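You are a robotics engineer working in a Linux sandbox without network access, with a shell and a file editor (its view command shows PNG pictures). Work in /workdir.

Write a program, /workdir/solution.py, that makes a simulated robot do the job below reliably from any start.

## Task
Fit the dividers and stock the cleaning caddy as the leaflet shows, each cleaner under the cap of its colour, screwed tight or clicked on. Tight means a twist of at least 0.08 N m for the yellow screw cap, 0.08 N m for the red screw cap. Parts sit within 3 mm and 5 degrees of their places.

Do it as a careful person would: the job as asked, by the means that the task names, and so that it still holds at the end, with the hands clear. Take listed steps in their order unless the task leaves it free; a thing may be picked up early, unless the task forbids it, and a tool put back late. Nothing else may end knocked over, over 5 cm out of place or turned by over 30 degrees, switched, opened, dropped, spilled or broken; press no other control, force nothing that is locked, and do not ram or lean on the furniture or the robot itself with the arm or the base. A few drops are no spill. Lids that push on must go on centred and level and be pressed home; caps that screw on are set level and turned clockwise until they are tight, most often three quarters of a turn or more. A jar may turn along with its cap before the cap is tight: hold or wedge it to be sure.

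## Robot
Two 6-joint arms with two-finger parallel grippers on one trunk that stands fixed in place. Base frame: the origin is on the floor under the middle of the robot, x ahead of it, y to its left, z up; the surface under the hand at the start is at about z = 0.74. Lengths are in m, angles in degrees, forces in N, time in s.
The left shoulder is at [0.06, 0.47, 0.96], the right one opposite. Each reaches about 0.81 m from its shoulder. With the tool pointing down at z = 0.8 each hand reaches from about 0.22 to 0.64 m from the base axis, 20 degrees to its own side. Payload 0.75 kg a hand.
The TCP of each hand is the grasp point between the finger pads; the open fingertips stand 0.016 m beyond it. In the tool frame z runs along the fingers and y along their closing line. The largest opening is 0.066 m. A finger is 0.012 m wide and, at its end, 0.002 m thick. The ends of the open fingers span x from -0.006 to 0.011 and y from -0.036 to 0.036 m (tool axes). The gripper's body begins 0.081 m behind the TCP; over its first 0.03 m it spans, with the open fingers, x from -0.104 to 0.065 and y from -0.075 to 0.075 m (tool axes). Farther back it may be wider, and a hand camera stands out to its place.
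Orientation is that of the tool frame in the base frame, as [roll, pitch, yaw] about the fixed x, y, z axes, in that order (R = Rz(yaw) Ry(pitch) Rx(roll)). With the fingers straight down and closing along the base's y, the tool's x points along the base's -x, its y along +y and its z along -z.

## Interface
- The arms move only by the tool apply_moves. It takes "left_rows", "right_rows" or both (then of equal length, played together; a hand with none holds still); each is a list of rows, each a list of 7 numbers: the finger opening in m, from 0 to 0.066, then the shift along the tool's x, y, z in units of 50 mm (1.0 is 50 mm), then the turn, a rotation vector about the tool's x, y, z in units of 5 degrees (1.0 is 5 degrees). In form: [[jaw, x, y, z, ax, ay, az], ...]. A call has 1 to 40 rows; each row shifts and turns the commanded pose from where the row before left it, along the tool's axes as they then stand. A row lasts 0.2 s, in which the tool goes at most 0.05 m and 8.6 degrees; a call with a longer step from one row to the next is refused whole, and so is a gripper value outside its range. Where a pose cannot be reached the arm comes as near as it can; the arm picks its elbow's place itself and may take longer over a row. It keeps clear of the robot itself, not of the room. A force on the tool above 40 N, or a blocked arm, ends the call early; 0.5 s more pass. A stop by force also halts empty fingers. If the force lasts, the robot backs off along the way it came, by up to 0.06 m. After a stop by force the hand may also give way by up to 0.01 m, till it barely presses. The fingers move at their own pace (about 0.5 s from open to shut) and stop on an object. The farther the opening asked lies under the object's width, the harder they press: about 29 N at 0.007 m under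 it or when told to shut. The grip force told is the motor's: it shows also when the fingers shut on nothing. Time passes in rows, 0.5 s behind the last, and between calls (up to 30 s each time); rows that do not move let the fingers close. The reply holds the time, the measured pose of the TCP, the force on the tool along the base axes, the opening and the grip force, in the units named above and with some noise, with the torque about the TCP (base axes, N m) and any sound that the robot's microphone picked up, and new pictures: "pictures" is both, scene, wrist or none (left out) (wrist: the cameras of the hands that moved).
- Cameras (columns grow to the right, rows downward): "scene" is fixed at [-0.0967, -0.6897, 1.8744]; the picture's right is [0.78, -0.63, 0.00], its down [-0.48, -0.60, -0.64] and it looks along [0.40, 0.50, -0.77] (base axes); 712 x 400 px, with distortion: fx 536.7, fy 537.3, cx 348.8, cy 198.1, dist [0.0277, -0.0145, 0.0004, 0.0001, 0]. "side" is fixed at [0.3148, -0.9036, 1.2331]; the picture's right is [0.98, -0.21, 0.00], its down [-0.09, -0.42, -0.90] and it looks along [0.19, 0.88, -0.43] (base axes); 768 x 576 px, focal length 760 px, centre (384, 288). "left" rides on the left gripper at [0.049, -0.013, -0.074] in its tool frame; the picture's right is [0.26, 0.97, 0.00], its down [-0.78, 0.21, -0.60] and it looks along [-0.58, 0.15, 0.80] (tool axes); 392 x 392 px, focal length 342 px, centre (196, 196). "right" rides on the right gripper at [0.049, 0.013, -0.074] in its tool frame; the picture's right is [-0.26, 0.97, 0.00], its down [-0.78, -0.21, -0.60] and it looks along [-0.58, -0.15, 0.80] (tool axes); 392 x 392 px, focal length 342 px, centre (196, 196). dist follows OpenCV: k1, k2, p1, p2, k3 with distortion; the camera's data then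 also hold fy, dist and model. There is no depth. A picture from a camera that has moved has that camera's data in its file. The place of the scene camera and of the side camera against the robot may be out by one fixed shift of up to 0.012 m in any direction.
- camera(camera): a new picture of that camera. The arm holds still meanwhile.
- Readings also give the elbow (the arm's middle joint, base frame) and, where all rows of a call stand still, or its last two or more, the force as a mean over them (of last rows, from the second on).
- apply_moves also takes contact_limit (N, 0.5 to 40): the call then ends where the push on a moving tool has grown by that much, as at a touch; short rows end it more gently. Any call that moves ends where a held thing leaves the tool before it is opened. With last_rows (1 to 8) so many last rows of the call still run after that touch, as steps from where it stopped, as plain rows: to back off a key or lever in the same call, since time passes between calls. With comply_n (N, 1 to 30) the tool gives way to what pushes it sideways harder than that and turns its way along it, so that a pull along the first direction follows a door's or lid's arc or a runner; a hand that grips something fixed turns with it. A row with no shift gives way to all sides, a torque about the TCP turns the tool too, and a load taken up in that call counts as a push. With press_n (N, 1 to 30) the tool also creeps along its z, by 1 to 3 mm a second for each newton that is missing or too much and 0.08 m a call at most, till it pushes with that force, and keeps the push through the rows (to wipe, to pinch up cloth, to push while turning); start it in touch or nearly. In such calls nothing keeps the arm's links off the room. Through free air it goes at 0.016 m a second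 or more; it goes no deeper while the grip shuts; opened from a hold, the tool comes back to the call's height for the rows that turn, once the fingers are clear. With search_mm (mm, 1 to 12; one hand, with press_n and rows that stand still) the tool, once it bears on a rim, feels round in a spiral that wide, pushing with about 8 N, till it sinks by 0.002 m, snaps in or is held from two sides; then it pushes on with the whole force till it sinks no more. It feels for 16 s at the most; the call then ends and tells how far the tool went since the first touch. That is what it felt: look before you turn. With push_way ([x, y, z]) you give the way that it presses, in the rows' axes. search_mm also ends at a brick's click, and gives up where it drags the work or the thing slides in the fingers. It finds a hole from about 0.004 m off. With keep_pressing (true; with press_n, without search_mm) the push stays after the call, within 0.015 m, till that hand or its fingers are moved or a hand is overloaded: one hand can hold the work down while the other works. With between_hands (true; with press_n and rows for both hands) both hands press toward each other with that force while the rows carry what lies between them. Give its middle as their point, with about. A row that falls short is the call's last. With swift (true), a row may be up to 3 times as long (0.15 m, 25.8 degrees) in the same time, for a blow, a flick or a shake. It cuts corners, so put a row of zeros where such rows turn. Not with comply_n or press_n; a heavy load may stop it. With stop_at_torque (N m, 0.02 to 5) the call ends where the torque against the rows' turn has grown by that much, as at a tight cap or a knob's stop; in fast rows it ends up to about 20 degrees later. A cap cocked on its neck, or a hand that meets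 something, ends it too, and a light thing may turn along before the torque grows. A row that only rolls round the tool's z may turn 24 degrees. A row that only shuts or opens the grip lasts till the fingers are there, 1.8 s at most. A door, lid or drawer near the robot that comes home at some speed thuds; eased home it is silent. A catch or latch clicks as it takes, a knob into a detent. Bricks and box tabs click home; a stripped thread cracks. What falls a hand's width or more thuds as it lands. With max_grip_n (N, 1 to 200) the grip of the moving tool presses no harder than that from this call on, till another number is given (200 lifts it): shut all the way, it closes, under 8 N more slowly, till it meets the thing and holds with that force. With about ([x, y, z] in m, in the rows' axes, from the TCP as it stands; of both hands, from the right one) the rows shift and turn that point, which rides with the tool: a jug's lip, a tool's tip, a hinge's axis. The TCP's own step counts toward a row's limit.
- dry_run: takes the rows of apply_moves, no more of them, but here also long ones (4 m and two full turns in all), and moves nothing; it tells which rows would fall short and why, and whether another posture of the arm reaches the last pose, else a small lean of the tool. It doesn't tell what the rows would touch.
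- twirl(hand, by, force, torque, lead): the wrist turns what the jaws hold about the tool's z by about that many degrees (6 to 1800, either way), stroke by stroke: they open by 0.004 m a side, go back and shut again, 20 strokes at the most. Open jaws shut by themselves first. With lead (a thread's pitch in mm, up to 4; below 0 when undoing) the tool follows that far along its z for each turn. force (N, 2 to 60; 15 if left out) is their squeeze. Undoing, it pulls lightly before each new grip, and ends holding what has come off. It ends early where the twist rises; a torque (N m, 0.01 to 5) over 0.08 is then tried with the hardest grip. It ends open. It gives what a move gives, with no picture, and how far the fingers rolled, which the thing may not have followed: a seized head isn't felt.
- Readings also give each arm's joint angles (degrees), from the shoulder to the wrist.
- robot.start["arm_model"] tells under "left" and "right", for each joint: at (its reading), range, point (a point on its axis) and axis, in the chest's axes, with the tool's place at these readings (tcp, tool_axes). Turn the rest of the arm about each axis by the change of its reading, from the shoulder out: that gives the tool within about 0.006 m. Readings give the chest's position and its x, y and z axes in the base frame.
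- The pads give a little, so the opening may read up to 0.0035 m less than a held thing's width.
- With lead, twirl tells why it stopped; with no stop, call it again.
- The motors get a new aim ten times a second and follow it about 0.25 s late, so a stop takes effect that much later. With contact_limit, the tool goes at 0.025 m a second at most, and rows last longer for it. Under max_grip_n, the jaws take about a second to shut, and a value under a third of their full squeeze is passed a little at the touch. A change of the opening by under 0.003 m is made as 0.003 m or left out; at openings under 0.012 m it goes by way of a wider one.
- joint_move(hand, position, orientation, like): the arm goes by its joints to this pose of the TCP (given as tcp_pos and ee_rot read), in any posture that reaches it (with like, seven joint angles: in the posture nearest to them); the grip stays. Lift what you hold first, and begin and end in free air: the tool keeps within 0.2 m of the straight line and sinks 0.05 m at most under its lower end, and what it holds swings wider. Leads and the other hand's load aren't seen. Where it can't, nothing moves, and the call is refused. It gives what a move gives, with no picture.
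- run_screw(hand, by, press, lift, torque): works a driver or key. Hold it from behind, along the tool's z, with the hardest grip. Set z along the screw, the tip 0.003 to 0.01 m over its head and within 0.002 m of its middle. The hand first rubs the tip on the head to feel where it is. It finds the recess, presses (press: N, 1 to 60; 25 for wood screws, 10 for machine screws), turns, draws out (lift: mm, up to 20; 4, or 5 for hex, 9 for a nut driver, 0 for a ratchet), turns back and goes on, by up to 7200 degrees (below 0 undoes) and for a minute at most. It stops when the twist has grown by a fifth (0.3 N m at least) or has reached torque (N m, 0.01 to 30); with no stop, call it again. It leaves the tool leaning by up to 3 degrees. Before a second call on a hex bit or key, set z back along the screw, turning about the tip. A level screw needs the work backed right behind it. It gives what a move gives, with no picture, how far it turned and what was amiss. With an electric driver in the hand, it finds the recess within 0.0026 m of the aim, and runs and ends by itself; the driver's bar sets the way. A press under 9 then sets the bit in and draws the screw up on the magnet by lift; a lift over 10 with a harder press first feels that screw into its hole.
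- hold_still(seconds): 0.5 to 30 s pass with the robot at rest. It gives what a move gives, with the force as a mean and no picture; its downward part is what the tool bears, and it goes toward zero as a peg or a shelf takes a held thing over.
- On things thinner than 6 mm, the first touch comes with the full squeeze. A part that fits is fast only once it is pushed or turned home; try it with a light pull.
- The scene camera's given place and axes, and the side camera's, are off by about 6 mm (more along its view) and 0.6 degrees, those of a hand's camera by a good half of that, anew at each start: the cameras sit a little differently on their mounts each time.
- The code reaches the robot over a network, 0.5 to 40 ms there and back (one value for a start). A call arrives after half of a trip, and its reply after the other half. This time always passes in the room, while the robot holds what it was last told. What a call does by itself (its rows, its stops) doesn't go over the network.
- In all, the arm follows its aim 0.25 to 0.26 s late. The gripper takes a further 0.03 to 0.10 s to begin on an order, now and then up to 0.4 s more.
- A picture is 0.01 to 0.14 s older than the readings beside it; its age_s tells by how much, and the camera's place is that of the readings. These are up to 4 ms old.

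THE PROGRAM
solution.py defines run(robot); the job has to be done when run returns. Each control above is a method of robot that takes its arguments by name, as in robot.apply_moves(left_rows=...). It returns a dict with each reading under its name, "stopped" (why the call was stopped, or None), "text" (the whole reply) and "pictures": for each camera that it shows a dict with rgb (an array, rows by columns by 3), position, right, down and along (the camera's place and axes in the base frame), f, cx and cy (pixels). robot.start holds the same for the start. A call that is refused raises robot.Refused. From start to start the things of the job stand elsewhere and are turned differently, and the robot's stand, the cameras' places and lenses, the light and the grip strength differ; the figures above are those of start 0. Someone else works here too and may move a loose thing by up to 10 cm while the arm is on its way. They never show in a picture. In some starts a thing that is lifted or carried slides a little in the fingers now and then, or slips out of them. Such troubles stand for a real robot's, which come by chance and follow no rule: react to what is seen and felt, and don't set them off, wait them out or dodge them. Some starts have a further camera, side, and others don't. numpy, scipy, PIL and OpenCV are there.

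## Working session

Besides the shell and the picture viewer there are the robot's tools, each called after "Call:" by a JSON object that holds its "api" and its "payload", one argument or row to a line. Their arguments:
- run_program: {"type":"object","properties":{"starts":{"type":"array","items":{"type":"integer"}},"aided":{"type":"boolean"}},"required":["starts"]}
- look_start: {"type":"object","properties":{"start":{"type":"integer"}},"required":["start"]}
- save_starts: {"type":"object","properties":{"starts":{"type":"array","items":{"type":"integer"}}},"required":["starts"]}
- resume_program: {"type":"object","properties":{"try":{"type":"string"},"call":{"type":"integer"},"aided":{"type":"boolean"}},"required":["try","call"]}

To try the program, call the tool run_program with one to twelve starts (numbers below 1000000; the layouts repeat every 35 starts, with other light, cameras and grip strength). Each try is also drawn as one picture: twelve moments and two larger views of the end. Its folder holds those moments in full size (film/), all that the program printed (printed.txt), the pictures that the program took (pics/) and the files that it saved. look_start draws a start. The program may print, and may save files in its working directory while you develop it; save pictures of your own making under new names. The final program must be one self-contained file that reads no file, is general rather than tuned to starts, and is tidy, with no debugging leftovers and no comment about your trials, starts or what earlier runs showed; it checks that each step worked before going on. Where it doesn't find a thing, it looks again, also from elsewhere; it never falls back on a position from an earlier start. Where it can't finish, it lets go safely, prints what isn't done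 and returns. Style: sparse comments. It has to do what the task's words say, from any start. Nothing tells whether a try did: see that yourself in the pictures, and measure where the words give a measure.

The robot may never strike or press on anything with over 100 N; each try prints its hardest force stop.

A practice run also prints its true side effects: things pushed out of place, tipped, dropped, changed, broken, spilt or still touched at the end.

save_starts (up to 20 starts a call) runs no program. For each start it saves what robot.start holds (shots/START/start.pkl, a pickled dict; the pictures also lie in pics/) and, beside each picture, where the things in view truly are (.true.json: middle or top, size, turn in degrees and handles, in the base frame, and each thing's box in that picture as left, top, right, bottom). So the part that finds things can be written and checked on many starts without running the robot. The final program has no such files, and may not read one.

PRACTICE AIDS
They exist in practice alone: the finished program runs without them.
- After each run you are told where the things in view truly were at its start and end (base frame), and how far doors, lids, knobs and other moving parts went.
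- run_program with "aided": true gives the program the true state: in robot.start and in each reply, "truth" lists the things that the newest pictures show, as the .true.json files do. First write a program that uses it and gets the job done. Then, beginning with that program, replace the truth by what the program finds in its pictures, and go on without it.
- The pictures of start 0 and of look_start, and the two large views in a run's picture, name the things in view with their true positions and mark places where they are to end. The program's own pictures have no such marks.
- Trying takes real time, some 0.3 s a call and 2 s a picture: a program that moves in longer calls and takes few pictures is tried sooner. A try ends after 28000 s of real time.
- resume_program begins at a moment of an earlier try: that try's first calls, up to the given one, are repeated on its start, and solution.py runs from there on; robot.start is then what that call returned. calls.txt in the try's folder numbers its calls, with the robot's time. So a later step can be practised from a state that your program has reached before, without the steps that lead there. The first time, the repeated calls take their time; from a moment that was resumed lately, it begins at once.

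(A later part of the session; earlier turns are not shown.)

View /workdir/runs/038_start3026/film.png

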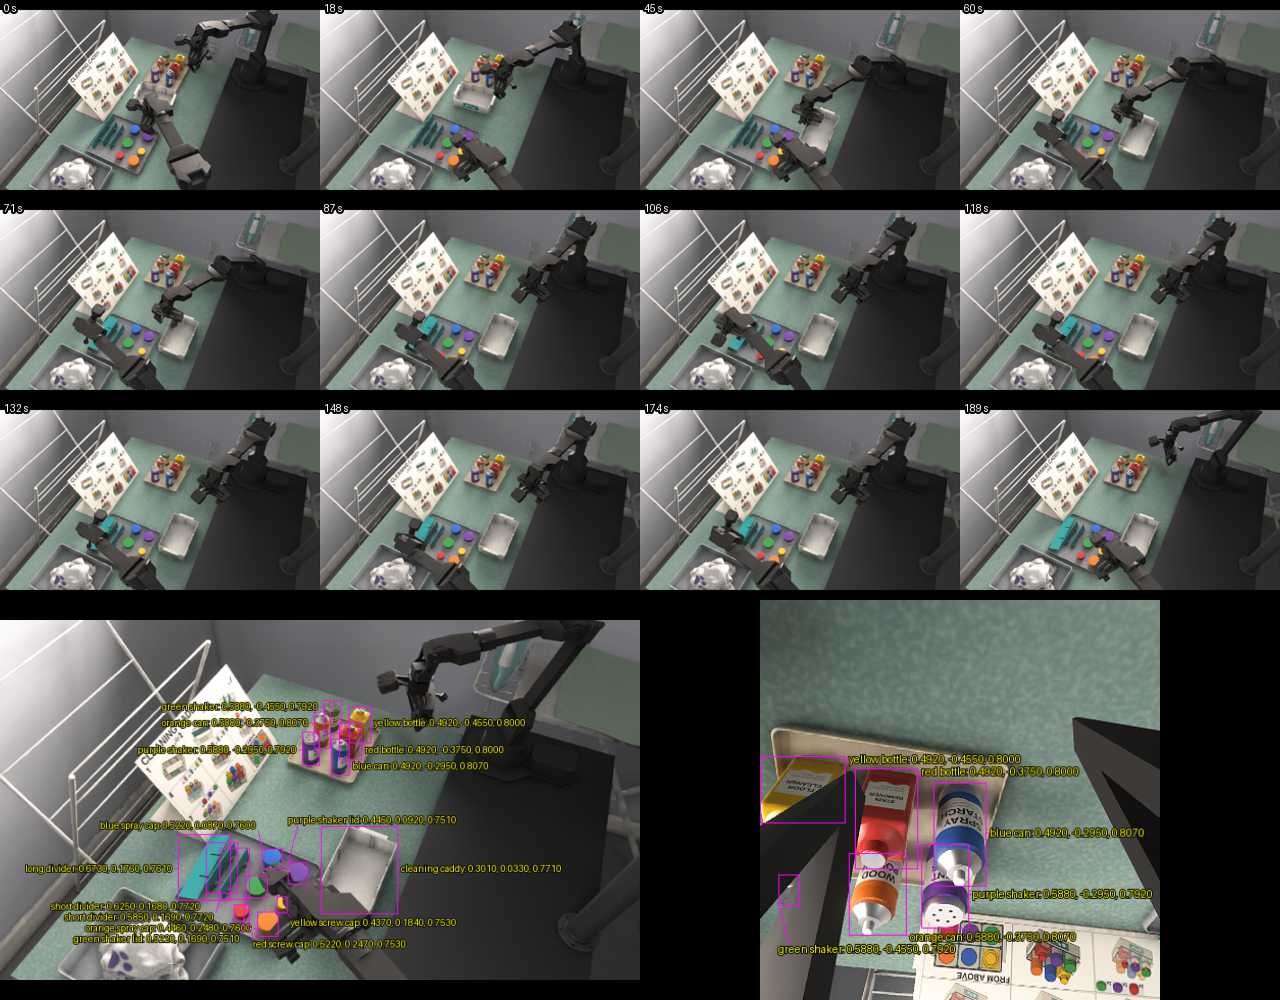

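```bash
cd /workdir && sed -n 560,1090p solution.py
```

```text
LOWEST = np.array([-170, -60, 27, -150, 14, -168]) * DEG
HIGHEST = np.array([170, 66, 150, 150, 120, 168]) * DEG
FRICTION = np.array([0.15, 0.9, 0.6, 0.2, 0.3, 0.15]) * DEG
LEVERS = np.array([0.55, 0.55, 0.4, 0.25, 0.25, 0.25])
STIFFNESS = np.array([43, 265, 227, 10.4, 37, 10.4])
ARM_ERRORS = np.r_[np.array([1.5, 1.5, 1.5, 3, 3, 3]) * DEG, spread(4, 4, 0.5, 0.5)]
WOBBLE = spread(1.35, 1.35, 0.27, 0.27)
MOUNT_ERRORS = spread(3, 3, 0.4, 0.4)


def about(axis, angle):
    return rot(np.eye(3)[axis] * angle)


def pointing(yaw, lean=0.0, roll=0.0):
    """Tool axes, fingers down: lean swings them toward yaw, about their closing line; roll swings them leftward."""
    return about(2, yaw) @ about(0, roll) @ about(1, -lean) @ np.diag([-1.0, 1, -1])


class Arm:
    """One arm: its kinematics, the errors of its readings, and the aim that its motors hold."""

    def __init__(self, belief, name, start):
        self.belief, self.name, self.side = belief, name, 1 if name == "right" else -1
        self.shoulder = np.round(np.add(start["chest position"], start["arm_model"][name]["point"][1]), 3)
        self.errors, self.sag = np.zeros(18), np.zeros(6)
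        self.slots = belief.enrol(self, np.r_[ARM_ERRORS, WOBBLE])
        self.read, self.held, self.gripped = self.reading(start), None, 0.0
        self.sense(start)
        self.aim, self.jaw = self.read, self.width
        self.mount = inv(self.read) @ camera_pose(start["pictures"][name])
        self.gains = np.ones(3, np.float32)
        self.camera = Node(belief, name + " camera", pose=self.mount, parent=self, sigmas=MOUNT_ERRORS)
        self.fingers = Node(belief, name + " fingers", pose=np.eye(4), parent=self)

    def reading(self, reply):
        turn = Rotation.from_euler("xyz", reply[self.name + "_ee_rot"], degrees=True)
        return frame(reply[self.name + "_tcp_pos"], turn.as_matrix())

    def sense(self, reply):
        self.q = np.radians(reply[self.name + "_joint angles"])[[0, 1, 3, 4, 5, 6]]
        self.width, self.force = reply[self.name + "_grip_width"], np.array(reply[self.name + "_contact_force"])
        self.stands_at(self.reading(reply))

    def stands_at(self, read):
        keep = self.likeness(read)
        self.errors[12:] *= keep
        self.belief.fade(self.slots[12:], keep, WOBBLE * np.sqrt(1 - keep ** 2) * (1.4 if self.held else 1))
        self.belief.fade(self.slots[:6], 1, np.full(6, 0.03 * DEG) * np.sqrt(1 - keep ** 2))
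        q = self.solve(read)
        self.read, self.q = read, self.q if q is None else q

    def slipped(self):
        return self.held is not None and self.width < max(self.gripped - 4.5 * MM, 0.8 * MM)

    def took(self, pic):
        self.stands_at(pic.given @ inv(self.mount))

    def likeness(self, T):
        d = gap(self.read, T)
        return np.exp(-(norm(d[:3]) + 0.2 * norm(d[3:])) / 0.25)

    def chain(self, q):
        """The tool's pose, and a point and the axis of each joint."""
        s = self.side
        waist = about(2, s * q[0])
        upper = waist @ about(1, q[1])
        fore = upper @ about(1, q[2] - np.pi / 2)
        rolled = fore @ about(0, s * q[3])
        hand = rolled @ about(1, q[4]) @ about(0, s * q[5])
        elbow = self.shoulder + upper @ (CROOK, 0, UPPER)
        wrist = elbow + FORE * fore[:, 0]
        points = np.array([self.shoulder, self.shoulder, elbow, wrist, wrist, wrist])
        axes = np.array([s * UP, waist[:, 1], waist[:, 1], s * fore[:, 0], rolled[:, 1], s * hand[:, 0]])
        return frame(wrist + HAND * hand[:, 0], hand @ about(1, np.pi / 2)), points, axes

    def solve(self, T):
        w = T[:3, 3] - HAND * T[:3, 2] - self.shoulder
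        d, upper, crook = norm(w), np.hypot(CROOK, UPPER), np.arctan2(CROOK, UPPER)
        if not 0.1 < d < upper + FORE:
            return None
        waist = np.arctan2(w[1], w[0])
        shoulder = np.arccos(w[2] / d) - np.arccos((upper ** 2 + d * d - FORE ** 2) / (2 * upper * d)) - crook
        elbow = np.pi - np.arccos((upper ** 2 + FORE ** 2 - d * d) / (2 * upper * FORE)) + crook
        M = (about(2, waist) @ about(1, shoulder + elbow - np.pi / 2)).T @ T[:3, :3] @ about(1, -np.pi / 2)
        return np.array([self.side * waist, shoulder, elbow, self.side * np.arctan2(M[1, 0], -M[2, 0]),
                         np.arccos(np.clip(M[0, 0], -1, 1)), self.side * np.arctan2(M[0, 1], M[0, 2])])

    def stand(self):
        return nudge(frame(self.shoulder), self.errors[6:12]) @ frame(-self.shoulder)

    def reached(self, q):
        return nudge(self.stand() @ self.chain(q + self.errors[:6])[0], self.errors[12:])

    def where(self):
        return self.reached(self.q)

    def joints(self, T, margin=0.0):
        """The joint readings at which the tool truly is at T, or None if that is out of range."""
        q = self.solve(inv(self.stand()) @ nudge(T, -self.errors[12:] * self.likeness(T)))
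        if q is None:
            return None
        q = q - self.errors[:6]
        return q if (q > LOWEST + margin).all() and (q < HIGHEST - margin / 2).all() else None

    def jacobian(self):
        T, points, axes = self.chain(self.q + self.errors[:6])
        J = np.zeros((6, len(self.belief.P)))
        J[:, self.slots] = np.hstack([np.vstack([np.cross(points, axes).T, axes.T]),
                                      lever(np.eye(3), self.shoulder), lever(np.eye(3), T[:3, 3])])
        return J

    def correct(self, change):
        self.errors += change

    def rest(self, q):
        """The middle of the band, about their aim, in which friction lets the joints come to rest."""
        out = np.hypot(*(self.chain(q)[1][3] - self.shoulder)[:2])
        return np.array([0, 1.15 * out, -0.27, 0, 0.17, 0]) * DEG + self.sag

    def rows(self, path):
        """Rows that lead the joints along a path; the aim runs ahead of them by their friction."""
        rows, last, self.way = [], self.q, np.zeros(6)
        for q in path:
            self.way = np.clip(self.way + (q - last) / (0.1 * DEG), -1, 1)
            aim = self.chain(np.maximum(q - self.rest(q) + self.way * FRICTION, LOWEST - 3 * DEG))[0]
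            step = inv(self.aim) @ aim
            shift, turn = step[:3, 3], rotvec(step[:3, :3])
            # the shoulder lags if it has to lift a stretched arm fast
            lifting = (last[1] - q[1]) / np.interp(last[1], (0, 45 * DEG), (4.5 * DEG, 2.3 * DEG))
            parts = int(max(norm(shift) / 0.048, norm(turn) / (8.3 * DEG), lifting)) + 1
            for k in range(parts):
                rows.append([self.jaw, *(rot(-turn * k / parts) @ shift / parts / 0.05), *(turn / parts / (5 * DEG))])
            self.aim, last = aim, q
        return rows

    def give(self, q, point, force):
        """How far each joint's aim has to lead for a point of the tool to push with this force."""
        T, points, axes = self.chain(q)
        return np.cross(axes, carry(T, point) - points) @ force / STIFFNESS

    def learn(self, before):
        """Follow the band's middle from where the joints came to rest after a free move."""
        aimed = self.solve(self.aim)
        if aimed is not None:
            off = wrap(self.q - aimed) - self.rest(self.q)
            moved = (self.q - before) * np.sign(self.way) > 0.15 * DEG
            beyond = off - np.clip(off, -FRICTION - 0.1 * DEG, FRICTION + 0.1 * DEG)
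            change = np.where(moved, 0.3 * (off + np.sign(self.way) * FRICTION - beyond), 0) + beyond
            self.sag = np.clip(self.sag + change, -FRICTION - 0.4 * DEG, FRICTION + 0.4 * DEG)


FAIR_FIT, GOOD_FIT, CLEAR_FIT = 0.32, 0.42, 0.6
PLAINNESS = {"screw cap": 0, "push cap": 0, "bottle": 1, "caddy": 2, "can": 3, "shaker": 3, "divider": 4}


class Scene:
    """The things of the job, and what the hands' cameras tell about them."""

    def __init__(self, start):
        belief = self.belief = Belief()
        self.left, self.right = Arm(belief, "left", start), Arm(belief, "right", start)
        self.arms = (self.left, self.right)
        self.caddy = Thing(belief, "caddy", "caddy", "white", caddy_shape())
        self.dividers = [Thing(belief, "long divider", "divider", "teal", long_shape())] + [
            Thing(belief, f"short divider {k}", "divider", "teal", short_shape()) for k in (1, 2)]
        self.cleaners = [Thing(belief, f"{colour} {kind}", kind, colour, CLEANER_SHAPES[kind](colour))
                         for colour, kind, _, _ in STOCK]
        self.caps = [Thing(belief, f"{colour} cap", "screw cap" if kind == "bottle" else "push cap", colour,
                           cap_shape(colour, *CAP_SIZES[kind])) for colour, kind, _, _ in STOCK]
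        self.rack = Thing(belief, "rack", "rack", "teal", rack_shape(dict(zip(self.dividers, CLIPS))))
        self.tray = Thing(belief, "tray", "tray", "none", tray_shape())
        self.tray.put(np.eye(4), np.zeros(6), self.rack)
        self.things = [self.caddy] + self.dividers + self.cleaners + self.caps

    def known(self):
        return [thing for thing in self.things if thing.pose is not None]

    def cap_on(self, thing):
        return next((cap for cap in self.caps if cap.parent is thing), None)

    @staticmethod
    def loose(things):
        return [thing for thing in things if thing.parent is None]

    def pieces(self, C, without=None, toward=None):
        """The solids that a camera at C may see; with toward, only those in line with that thing."""
        back = inv(C)
        pieces = [("stand", ROBOT_STAND, back)]
        for thing in self.known():
            T = back @ thing.where()
            if thing is not without and (toward is None or self.in_line(C[:3, 3], thing, toward)):
                pieces += [(thing.name, solid, T) for solid in thing.solids]
        for arm in self.arms:
            T = back @ arm.where()
            if arm.fingers is not without:
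                own = norm(C[:3, 3] - arm.camera.where()[:3, 3]) < MM
                solids = finger_shapes(round(arm.width, 4), False) + ([] if own else GRIPPER)
                pieces += [(arm.name, solid, T) for solid in solids]
        return pieces

    @staticmethod
    def in_line(eye, a, b):
        u, v = a.centre() - eye, b.centre() - eye
        apart = np.arccos(np.clip(u @ v / norm(u) / norm(v), -1, 1))
        return apart < np.arcsin(min(1, a.radius / norm(u))) + np.arcsin(min(1, b.radius / norm(v))) + 0.1

    def fit(self, arm, pic, node, within=None):
        T, G, S = self.belief.between(arm.camera, node)
        others = self.pieces(arm.camera.where(), node, node if isinstance(node, Thing) else None)
        return G, S, trace(pic, node, T, S, others, within)

    def fit_fingers(self, arm, pic):
        arm.fingers.solids = finger_shapes(round(arm.width, 4), True)
        return self.fit(arm, pic, arm.fingers)

    @staticmethod
    def in_view(arm, pic, thing):
        Q = carry(inv(arm.camera.where()), thing.centre())
        margin = thing.radius / max(Q[2], 0.05) * pic.focal[0] * 0.7
        return Q[2] > 0.03 and norm(Q) < 0.65 and pic.inside(pic.project(Q[None]), -margin)[0]

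    def observe(self, arm, pic, things, focus):
        """Refine the things' poses from a picture, the plainest first; returns the share found of each outline."""
        shares, eye = {}, arm.camera.where()[:3, 3]
        queue = [thing for thing in things if thing.pose is not None and self.in_view(arm, pic, thing)]
        queue.sort(key=lambda thing: (PLAINNESS[thing.kind], norm(thing.centre() - eye)))
        for last in (False, True):
            waiting, queue = queue, []
            for thing in waiting:
                fitted = thing.fast and thing in self.dividers
                if fitted and (self.caddy in queue or shares.get(self.caddy, 1) < GOOD_FIT):
                    queue.append(thing)  # its few borders are easily mistaken while the caddy is in doubt
                    continue
                G, S, fit = self.fit(arm, pic, thing)
                if fit is None or self.mistakable(arm, thing, S):
                    continue
                if fit.share < CLEAR_FIT:
                    if not last:
                        queue.append(thing)
                        continue
                    if fit.points < 30 or fitted or self.hidden(arm, pic, thing):
                        continue
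                    if thing in [self.cap_on(sought) or sought for sought in focus]:
                        G, S, fit = self.refit(arm, pic, thing, fit) or (G, S, fit)
                if fit.share > GOOD_FIT:
                    self.belief.fuse(G, S, fit._replace(information=fit.information * ramp(fit.share, 0.35, 0.8)))
                shares[thing], thing.doubted = fit.share, fit.share < (GOOD_FIT if thing.doubted else 0.15)
        return shares

    def mistakable(self, arm, thing, S):
        """Whether a divider's place is so uncertain that its neighbour could be taken for it."""
        across = arm.camera.where()[:3, :3].T @ thing.where()[:3, 1]
        return thing in self.dividers and across @ S[:3, :3] @ across > 0.011 ** 2

    def hidden(self, arm, pic, thing):
        return (thing is not self.caddy and not thing.rides_on(arm)
                and self.filled(arm.camera.where(), pic, thing, thing.where())[0] < 0.25)

    def refit(self, arm, pic, thing, poor):
        """A clearly better fit on the idea that the thing has been pushed, or has slid in the fingers."""
        saved, moved = self.belief.P.copy(), thing.parent if thing.fast else thing
        if moved.parent in self.arms:
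            moved.slide(1)
        elif moved.parent in self.cleaners:
            moved.loosen(spread(3, 3, 4, 0))
        else:
            moved.loosen(spread(6, 1, 3 if moved.kind == "divider" else 0.5, 4))
        G, S, fit = self.fit(arm, pic, thing)
        if fit and fit.share > max(0.52, poor.share + 0.25) and fit.points > 0.6 * poor.points:
            return G, S, fit
        self.belief.P = saved

    @staticmethod
    def on_level(C, pic, uv, z):
        rays = pic.rays(uv) @ C[:3, :3].T
        return C[:3, 3] + rays * ((z - C[2, 3]) / np.minimum(rays[:, 2], -0.05))[:, None]

    @staticmethod
    def silhouette(C, pic, thing, pose, paint, grow=0):
        mask, T = np.zeros(pic.rgb.shape[:2], np.uint8), inv(C) @ pose
        for solid in thing.solids:
            Q = carry(T, solid.verts)
            if solid.paint == paint and Q[:, 2].min() > 0.01:
                cv2.fillConvexPoly(mask, cv2.convexHull(np.rint(pic.project(Q)).astype(np.int32)), 1)
        return cv2.dilate(mask, np.ones((2 * grow + 1,) * 2, np.uint8)) > 0

    def unclaimed(self, C, pic, thing):
        """Where the picture has the thing's paint and no other known thing accounts for it."""
        mask = pic.paint[thing.paint] > 0.5
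        for other in self.known():
            if other is not thing and any(solid.paint == thing.paint for solid in other.solids):
                mask &= ~self.silhouette(C, pic, other, other.where(), thing.paint, 3)
        return mask

    def blob_guesses(self, C, pic, thing):
        mask, foot, guesses = self.unclaimed(C, pic, thing), TABLE + TRAY, []
        _, labels, stats, _ = cv2.connectedComponentsWithStats(mask.astype(np.uint8), connectivity=4)
        for k in 1 + np.flatnonzero(stats[1:, cv2.CC_STAT_AREA] > 120):
            blob, options = np.argwhere(labels == k)[:, ::-1], []
            for level in (0.15, 0.3, 0.45, 0.6, 0.75) if thing in self.cleaners else (0.55,):
                points = self.on_level(C, pic, blob, foot + level * thing.height)[:, :2]
                centre, yaw = points.mean(0), 0.0
                if thing.kind == "divider":
                    along = np.linalg.eigh(np.cov(points.T))[1][:, 1]
                    ends = np.percentile((points - centre) @ along, [1, 99])
                    slant = thing.height * abs((centre - C[:2, 3]) @ along) / (C[2, 3] - foot - level * thing.height)
                    if not 0.55 < np.ptp(ends) / (2 * thing.half[0] + slant) < 1.2:
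                        continue
                    centre, yaw = centre + along * ends.mean(), np.arctan2(along[1], along[0])
                if 0.15 < centre[0] < (0.77 if thing.kind == "divider" else 0.72) and abs(centre[1]) < 0.65:
                    shape = self.silhouette(C, pic, thing, standing(*centre, foot, yaw), thing.paint)
                    covered, area = (shape & mask).sum(), shape.sum()
                    if covered > (0.07 if thing in self.cleaners else 0.15) * area and len(blob) < 1.8 * area:
                        options.append((covered - 0.2 * area, centre, yaw))
            if options:
                _, centre, yaw = max(options, key=lambda option: option[0])
                guesses += [(standing(*centre, foot, yaw + turn * DEG), blob)
                            for turn in ((0, 30, -30) if thing.kind == "bottle" else (0,))]
        return guesses

    def rack_guesses(self, C, pic):
        """Slide the rack's shape, at many headings, over each large patch of its paint."""
        mask, foot, peaks = self.unclaimed(C, pic, self.rack), TABLE + TRAY, []
        vote = (np.where(mask, 1, -1) * (1 - pic.paint["dark"])).astype(np.float32)
        vote = cv2.copyMakeBorder(cv2.resize(vote, None, fx=0.5, fy=0.5, interpolation=cv2.INTER_AREA), *[24] * 4, 0)
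        _, _, stats, middles = cv2.connectedComponentsWithStats(mask.astype(np.uint8))
        last = self.rack.pose
        yaws = np.arange(0, 360, 12) * DEG if last is None else heading(last) + np.arange(-36, 37, 12) * DEG
        for uv in middles[1:][stats[1:, cv2.CC_STAT_AREA] > 700]:
            for yaw in yaws:
                at = uv
                for _ in range(2):
                    pose = standing(*self.on_level(C, pic, at, foot + 0.03)[0, :2], foot, yaw)
                    shape = self.silhouette(C, pic, self.rack, pose, "teal")[::2, ::2].astype(np.float32)
                    _, score, _, shift = cv2.minMaxLoc(cv2.matchTemplate(vote, shape, cv2.TM_CCORR))
                    at = at + 2 * (np.array(shift) - 24)
                peaks.append((score, standing(*self.on_level(C, pic, at, foot + 0.03)[0, :2], foot, yaw)))
        peaks.sort(key=lambda peak: -peak[0])
        return [(T, np.argwhere(mask & self.silhouette(C, pic, self.rack, T, "teal", 20))[:, ::-1])
                for score, T in peaks[:3] if score > 300]

    def caddy_guesses(self, C, pic):
        """Slide the rim's shape, at many headings, over a map of all that is not table."""
        pitch, corner = 4 * MM, np.array([0.05, -0.6])
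        cells = np.stack(np.meshgrid(np.arange(190), np.arange(300), indexing="ij"), -1)
        Q = carry(inv(C), np.dstack([corner + cells * pitch, np.full(cells.shape[:2], TABLE + CADDY_RIM)]))
        uv = pic.project(np.maximum(Q, (-9, -9, 0.01)).reshape(-1, 3)).reshape(cells.shape)
        solid = pic.paint["white"]
        if any(thing.parent is self.caddy for thing in self.known()):
            solid = np.max([solid] + [pic.paint[name] for name in HUES], axis=0)
        seen = pic.inside(uv) * (1 - sample(pic.paint["dark"], uv))
        top = (seen * (sample(solid, uv) - 0.5)).astype(np.float32)
        offsets = np.stack(np.meshgrid(*[np.arange(-38, 39) * pitch] * 2, indexing="ij"), -1)
        peaks, last = [], 0 if self.caddy.pose is None else heading(self.caddy.where())
        for yaw in last + np.radians(np.arange(-90, 90, 10)):
            out = (np.abs(offsets @ about(2, yaw)[:2, :2]) - (0.105, 0.069)).max(-1)
            inner, ring = out < 0, (out > 0.008) & (out < 0.032)
            score = cv2.filter2D(top, -1, inner / inner.sum() - ring / ring.sum(), borderType=cv2.BORDER_CONSTANT)
            score[int((0.68 - corner[0]) / pitch):] = -1
            cell = np.unravel_index(score.argmax(), score.shape)
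            peaks.append((score.max(), standing(*(corner + np.array(cell) * pitch), TABLE, yaw)))
        peaks.sort(key=lambda peak: -peak[0])
        return [(T, None) for score, T in peaks[:4] if score > 0.3]

    def filled(self, C, pic, thing, pose):
        """How much of the thing shows at this pose, and the share of that which has its paint; labels are left out."""
        T = inv(C) @ pose
        corners = pic.project(np.maximum(np.vstack([carry(T, solid.verts) for solid in thing.solids]), (-9, -9, 0.02)))
        uv = np.stack(np.meshgrid(*np.linspace(corners.min(0), corners.max(0), 30).T), -1).reshape(-1, 2)
        rays = pic.rays(uv)
        which, depth = cast([(thing.name, solid, T) for solid in thing.solids], rays)
        uv, rays, depth, which = (a[which >= 0] for a in (uv, rays, depth, which))
        shown = pic.inside(uv, 0) & (cast(self.pieces(C, thing, thing), rays)[1] > depth)
        plain = shown & (np.array([solid.paint for solid in thing.solids])[which] == thing.paint)
        if thing in self.cleaners:
            plain &= carry(inv(T), rays * depth[:, None])[:, 2] > 0.68 * thing.height
        if plain.sum() < 5:
            return shown.sum() / max(len(shown), 1), 0.0
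        painted = sample(pic.paint[thing.paint], uv[None, plain]) > (0.5 if thing is self.caddy else 0.2)
        return shown.mean(), painted.mean()

    def find(self, arm, pic, thing):
        """Search a picture for a thing, wherever it may stand."""
        C, best = arm.camera.where(), None
        before, saved = (thing.pose, thing.parent), self.belief.P.copy()
        sigmas = {"caddy": spread(50, 0.2, 0.1, 8), "divider": spread(50, 1, 0.7, 8), "rack": spread(50, 0.5, 0.2, 6),
                  "bottle": spread(50, 1.5, 0.2, 12)}.get(thing.kind, spread(50, 2, 0.2, 0.5))
        guesses = (self.caddy_guesses(C, pic) if thing is self.caddy
                   else self.rack_guesses(C, pic) if thing is self.rack else self.blob_guesses(C, pic, thing))
        for T, blob in guesses:
            thing.put(T, sigmas)
            G, S, fit = self.fit(arm, pic, thing, within=12)
            if fit is None or fit.points < (100 if thing in (self.caddy, self.rack) else 25):
                continue
            thing.pose = C @ nudge(inv(C) @ T, fit.step)
            shown, fill = self.filled(C, pic, thing, thing.pose)
            fill = ramp(fill, 0.7, 0.9) if thing in self.caps else ramp(fill, 0.55, 0.8)
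            merit = fit.share * ramp(shown, 0.45, 0.65) * fill
            if blob is not None:
                merit *= self.silhouette(C, pic, thing, thing.pose, thing.paint, 2)[blob[:, 1], blob[:, 0]].mean() ** 2
            if merit > (best[0] if best else 0.42) and not self.crowded(thing):
                best = merit, T[2, 3], thing.pose, fit
        if best is None:
            (thing.pose, thing.parent), self.belief.P = before, saved
            return False
        # start anew from the fitted place, so that the guess's own error is not laid to the arm
        _, foot, found, fit = best
        sight = found[:3, 3] - C[:3, 3]
        thing.put(standing(*C[:3, 3] + sight * (foot - C[2, 3]) / sight[2], heading(found)), sigmas)
        T, G, S = self.belief.between(arm.camera, thing)
        self.belief.fuse(G, S, fit._replace(step=gap(T, inv(C) @ found)))
        thing.doubted = False
        return True

    def crowded(self, thing):
        """Whether this pose would put the thing and another loose one in the same place."""
        for other in self.known():
            if other is not thing and other.parent is None and not other.doubted:
                for a, b in ((thing, other), (other, thing)):
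                    if (np.abs(carry(inv(a.where()), b.centre())[:2]) < a.half + 0.3 * b.half.min()).all():
                        return True
        return False

    def label_side(self, arm, pic):
        """+1 if the picture shows the label where the caddy's pose has it, -1 if opposite, 0 if it cannot tell."""
        C, T = arm.camera.where(), self.caddy.where()
        for side in (1, -1):
            patch = carry(T, MM * np.array(block(np.arange(-38, 39, 4), (-70 * side,), np.arange(20, 45, 4))))
            sight = C[:3, 3] - patch.mean(0)
            if -side * T[:3, 1] @ sight < 0.17 * norm(sight):
                continue
            Q = carry(inv(C), patch)
            distance = np.linalg.norm(Q, axis=1)
            uv = pic.project(Q)
            shown = pic.inside(uv) & (cast(self.pieces(C), Q / distance[:, None])[1] > distance - 3 * MM)
            if shown.mean() > 0.35:
                teal, white = (sample(pic.paint[name], uv[None, shown]).mean() for name in ("teal", "white"))
                return side if teal > 0.25 else -side if teal < 0.04 and white > 0.5 else 0
        return 0


FAST, STEADY, SLOW = 0.04, 0.025, 0.008
OPEN = 0.066


class Trouble(Exception):
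    pass


def raised(T, dz):
    return frame(T[:3, 3] + UP * dz, T[:3, :3])


@lru_cache(maxsize=None)
def skin(solid, pitch=0.009):
    """Points spread over a solid's surface."""
    corners, points = solid.verts, []
    for a, b, c in corners[ConvexHull(corners).simplices]:
        n = int(max(norm(a - b), norm(b - c), norm(c - a)) / pitch) + 1
        points += [a + (b - a) * i / n + (c - a) * j / n for i in range(n + 1) for j in range(n + 1 - i)]
    points = np.vstack([corners, points])
    return points[np.unique(np.rint(points / pitch * 1.5), axis=0, return_index=True)[1]]


@lru_cache(maxsize=None)
def hand_skin(jaw):
    return np.vstack([skin(s) for s in finger_shapes(jaw, False)] + [skin(s, 0.02) for s in GRIPPER])


class Body(Scene):
    """Moving and looking."""

    def __init__(self, robot):
        super().__init__(robot.start)
        self.robot, self.heard = robot, ""

    def call(self, control, **arguments):
        try:
            reply = getattr(self.robot, control)(**arguments)
        except self.robot.Refused as refusal:
            raise Trouble(f"{control} was refused: {refusal}")
        self.heard += str(reply.get("heard", ""))
        for arm in self.arms:
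            arm.sense(reply)
        return reply

    def snap(self, arm):
        return self.robot.camera(camera=arm.name)["pictures"][arm.name]

    def shoot(self, arm):
        pic = Picture(self.snap(arm), arm.gains)
        arm.took(pic)
        return pic

    def look(self, arm, focus):
        return self.observe(arm, self.shoot(arm), self.known(), focus)

    def bones(self, arm, T):
        """Balls that cover the forearm, the hand and its load: their centres and radii."""
        q, y = arm.joints(T, -4 * DEG), max(arm.jaw, arm.width) / MM / 2
        points = arm.chain(arm.q if q is None else q)[1]
        balls = np.array([(3, y, 0, 19), (3, -y, 0, 19), (0, y + 17, -40, 28), (0, -y - 17, -40, 28),
                          (0, 45, -90, 42), (0, -45, -90, 42), (42, 0, -90, 30),
                          (-45, 0, -130, 40), (-90, 0, -125, 38), (0, 0, -150, 45)]) * MM
        balls = np.vstack([balls, np.insert(self.load_skin(arm, 0.03), 3, 0.008, axis=1)])
        fore = np.c_[np.linspace(points[2], points[3], 6), np.full(6, 0.05)]
        return np.vstack([np.c_[carry(T, balls[:, :3]), balls[:, 3]], fore])

    def other(self, arm):
        return self.left if arm is self.right else self.right

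    def apart(self, arm, T, balls=None):
        other = self.other(arm)
        a, b = self.bones(arm, T), self.bones(other, other.where()) if balls is None else balls
        return (np.linalg.norm(a[:, None, :3] - b[:, :3], axis=2) - a[:, 3:] - b[:, 3]).min()

    def room(self, points, skip):
        """How near the points come to any thing."""
        least = min(0.04, KEEP_OUT.distance(points))
        for thing in self.known() + ([] if self.rack.pose is None else [self.tray]):
            if thing in skip:
                continue
            near = carry(inv(thing.where()), points)
            near = near[np.linalg.norm(near - thing.middle, axis=1) < thing.radius + least]
            for solid in thing.solids if len(near) else ():
                least = min(least, solid.distance(near))
        return least

    def load_of(self, arm):
        return [thing for thing in self.known() if thing.rides_on(arm)]
```

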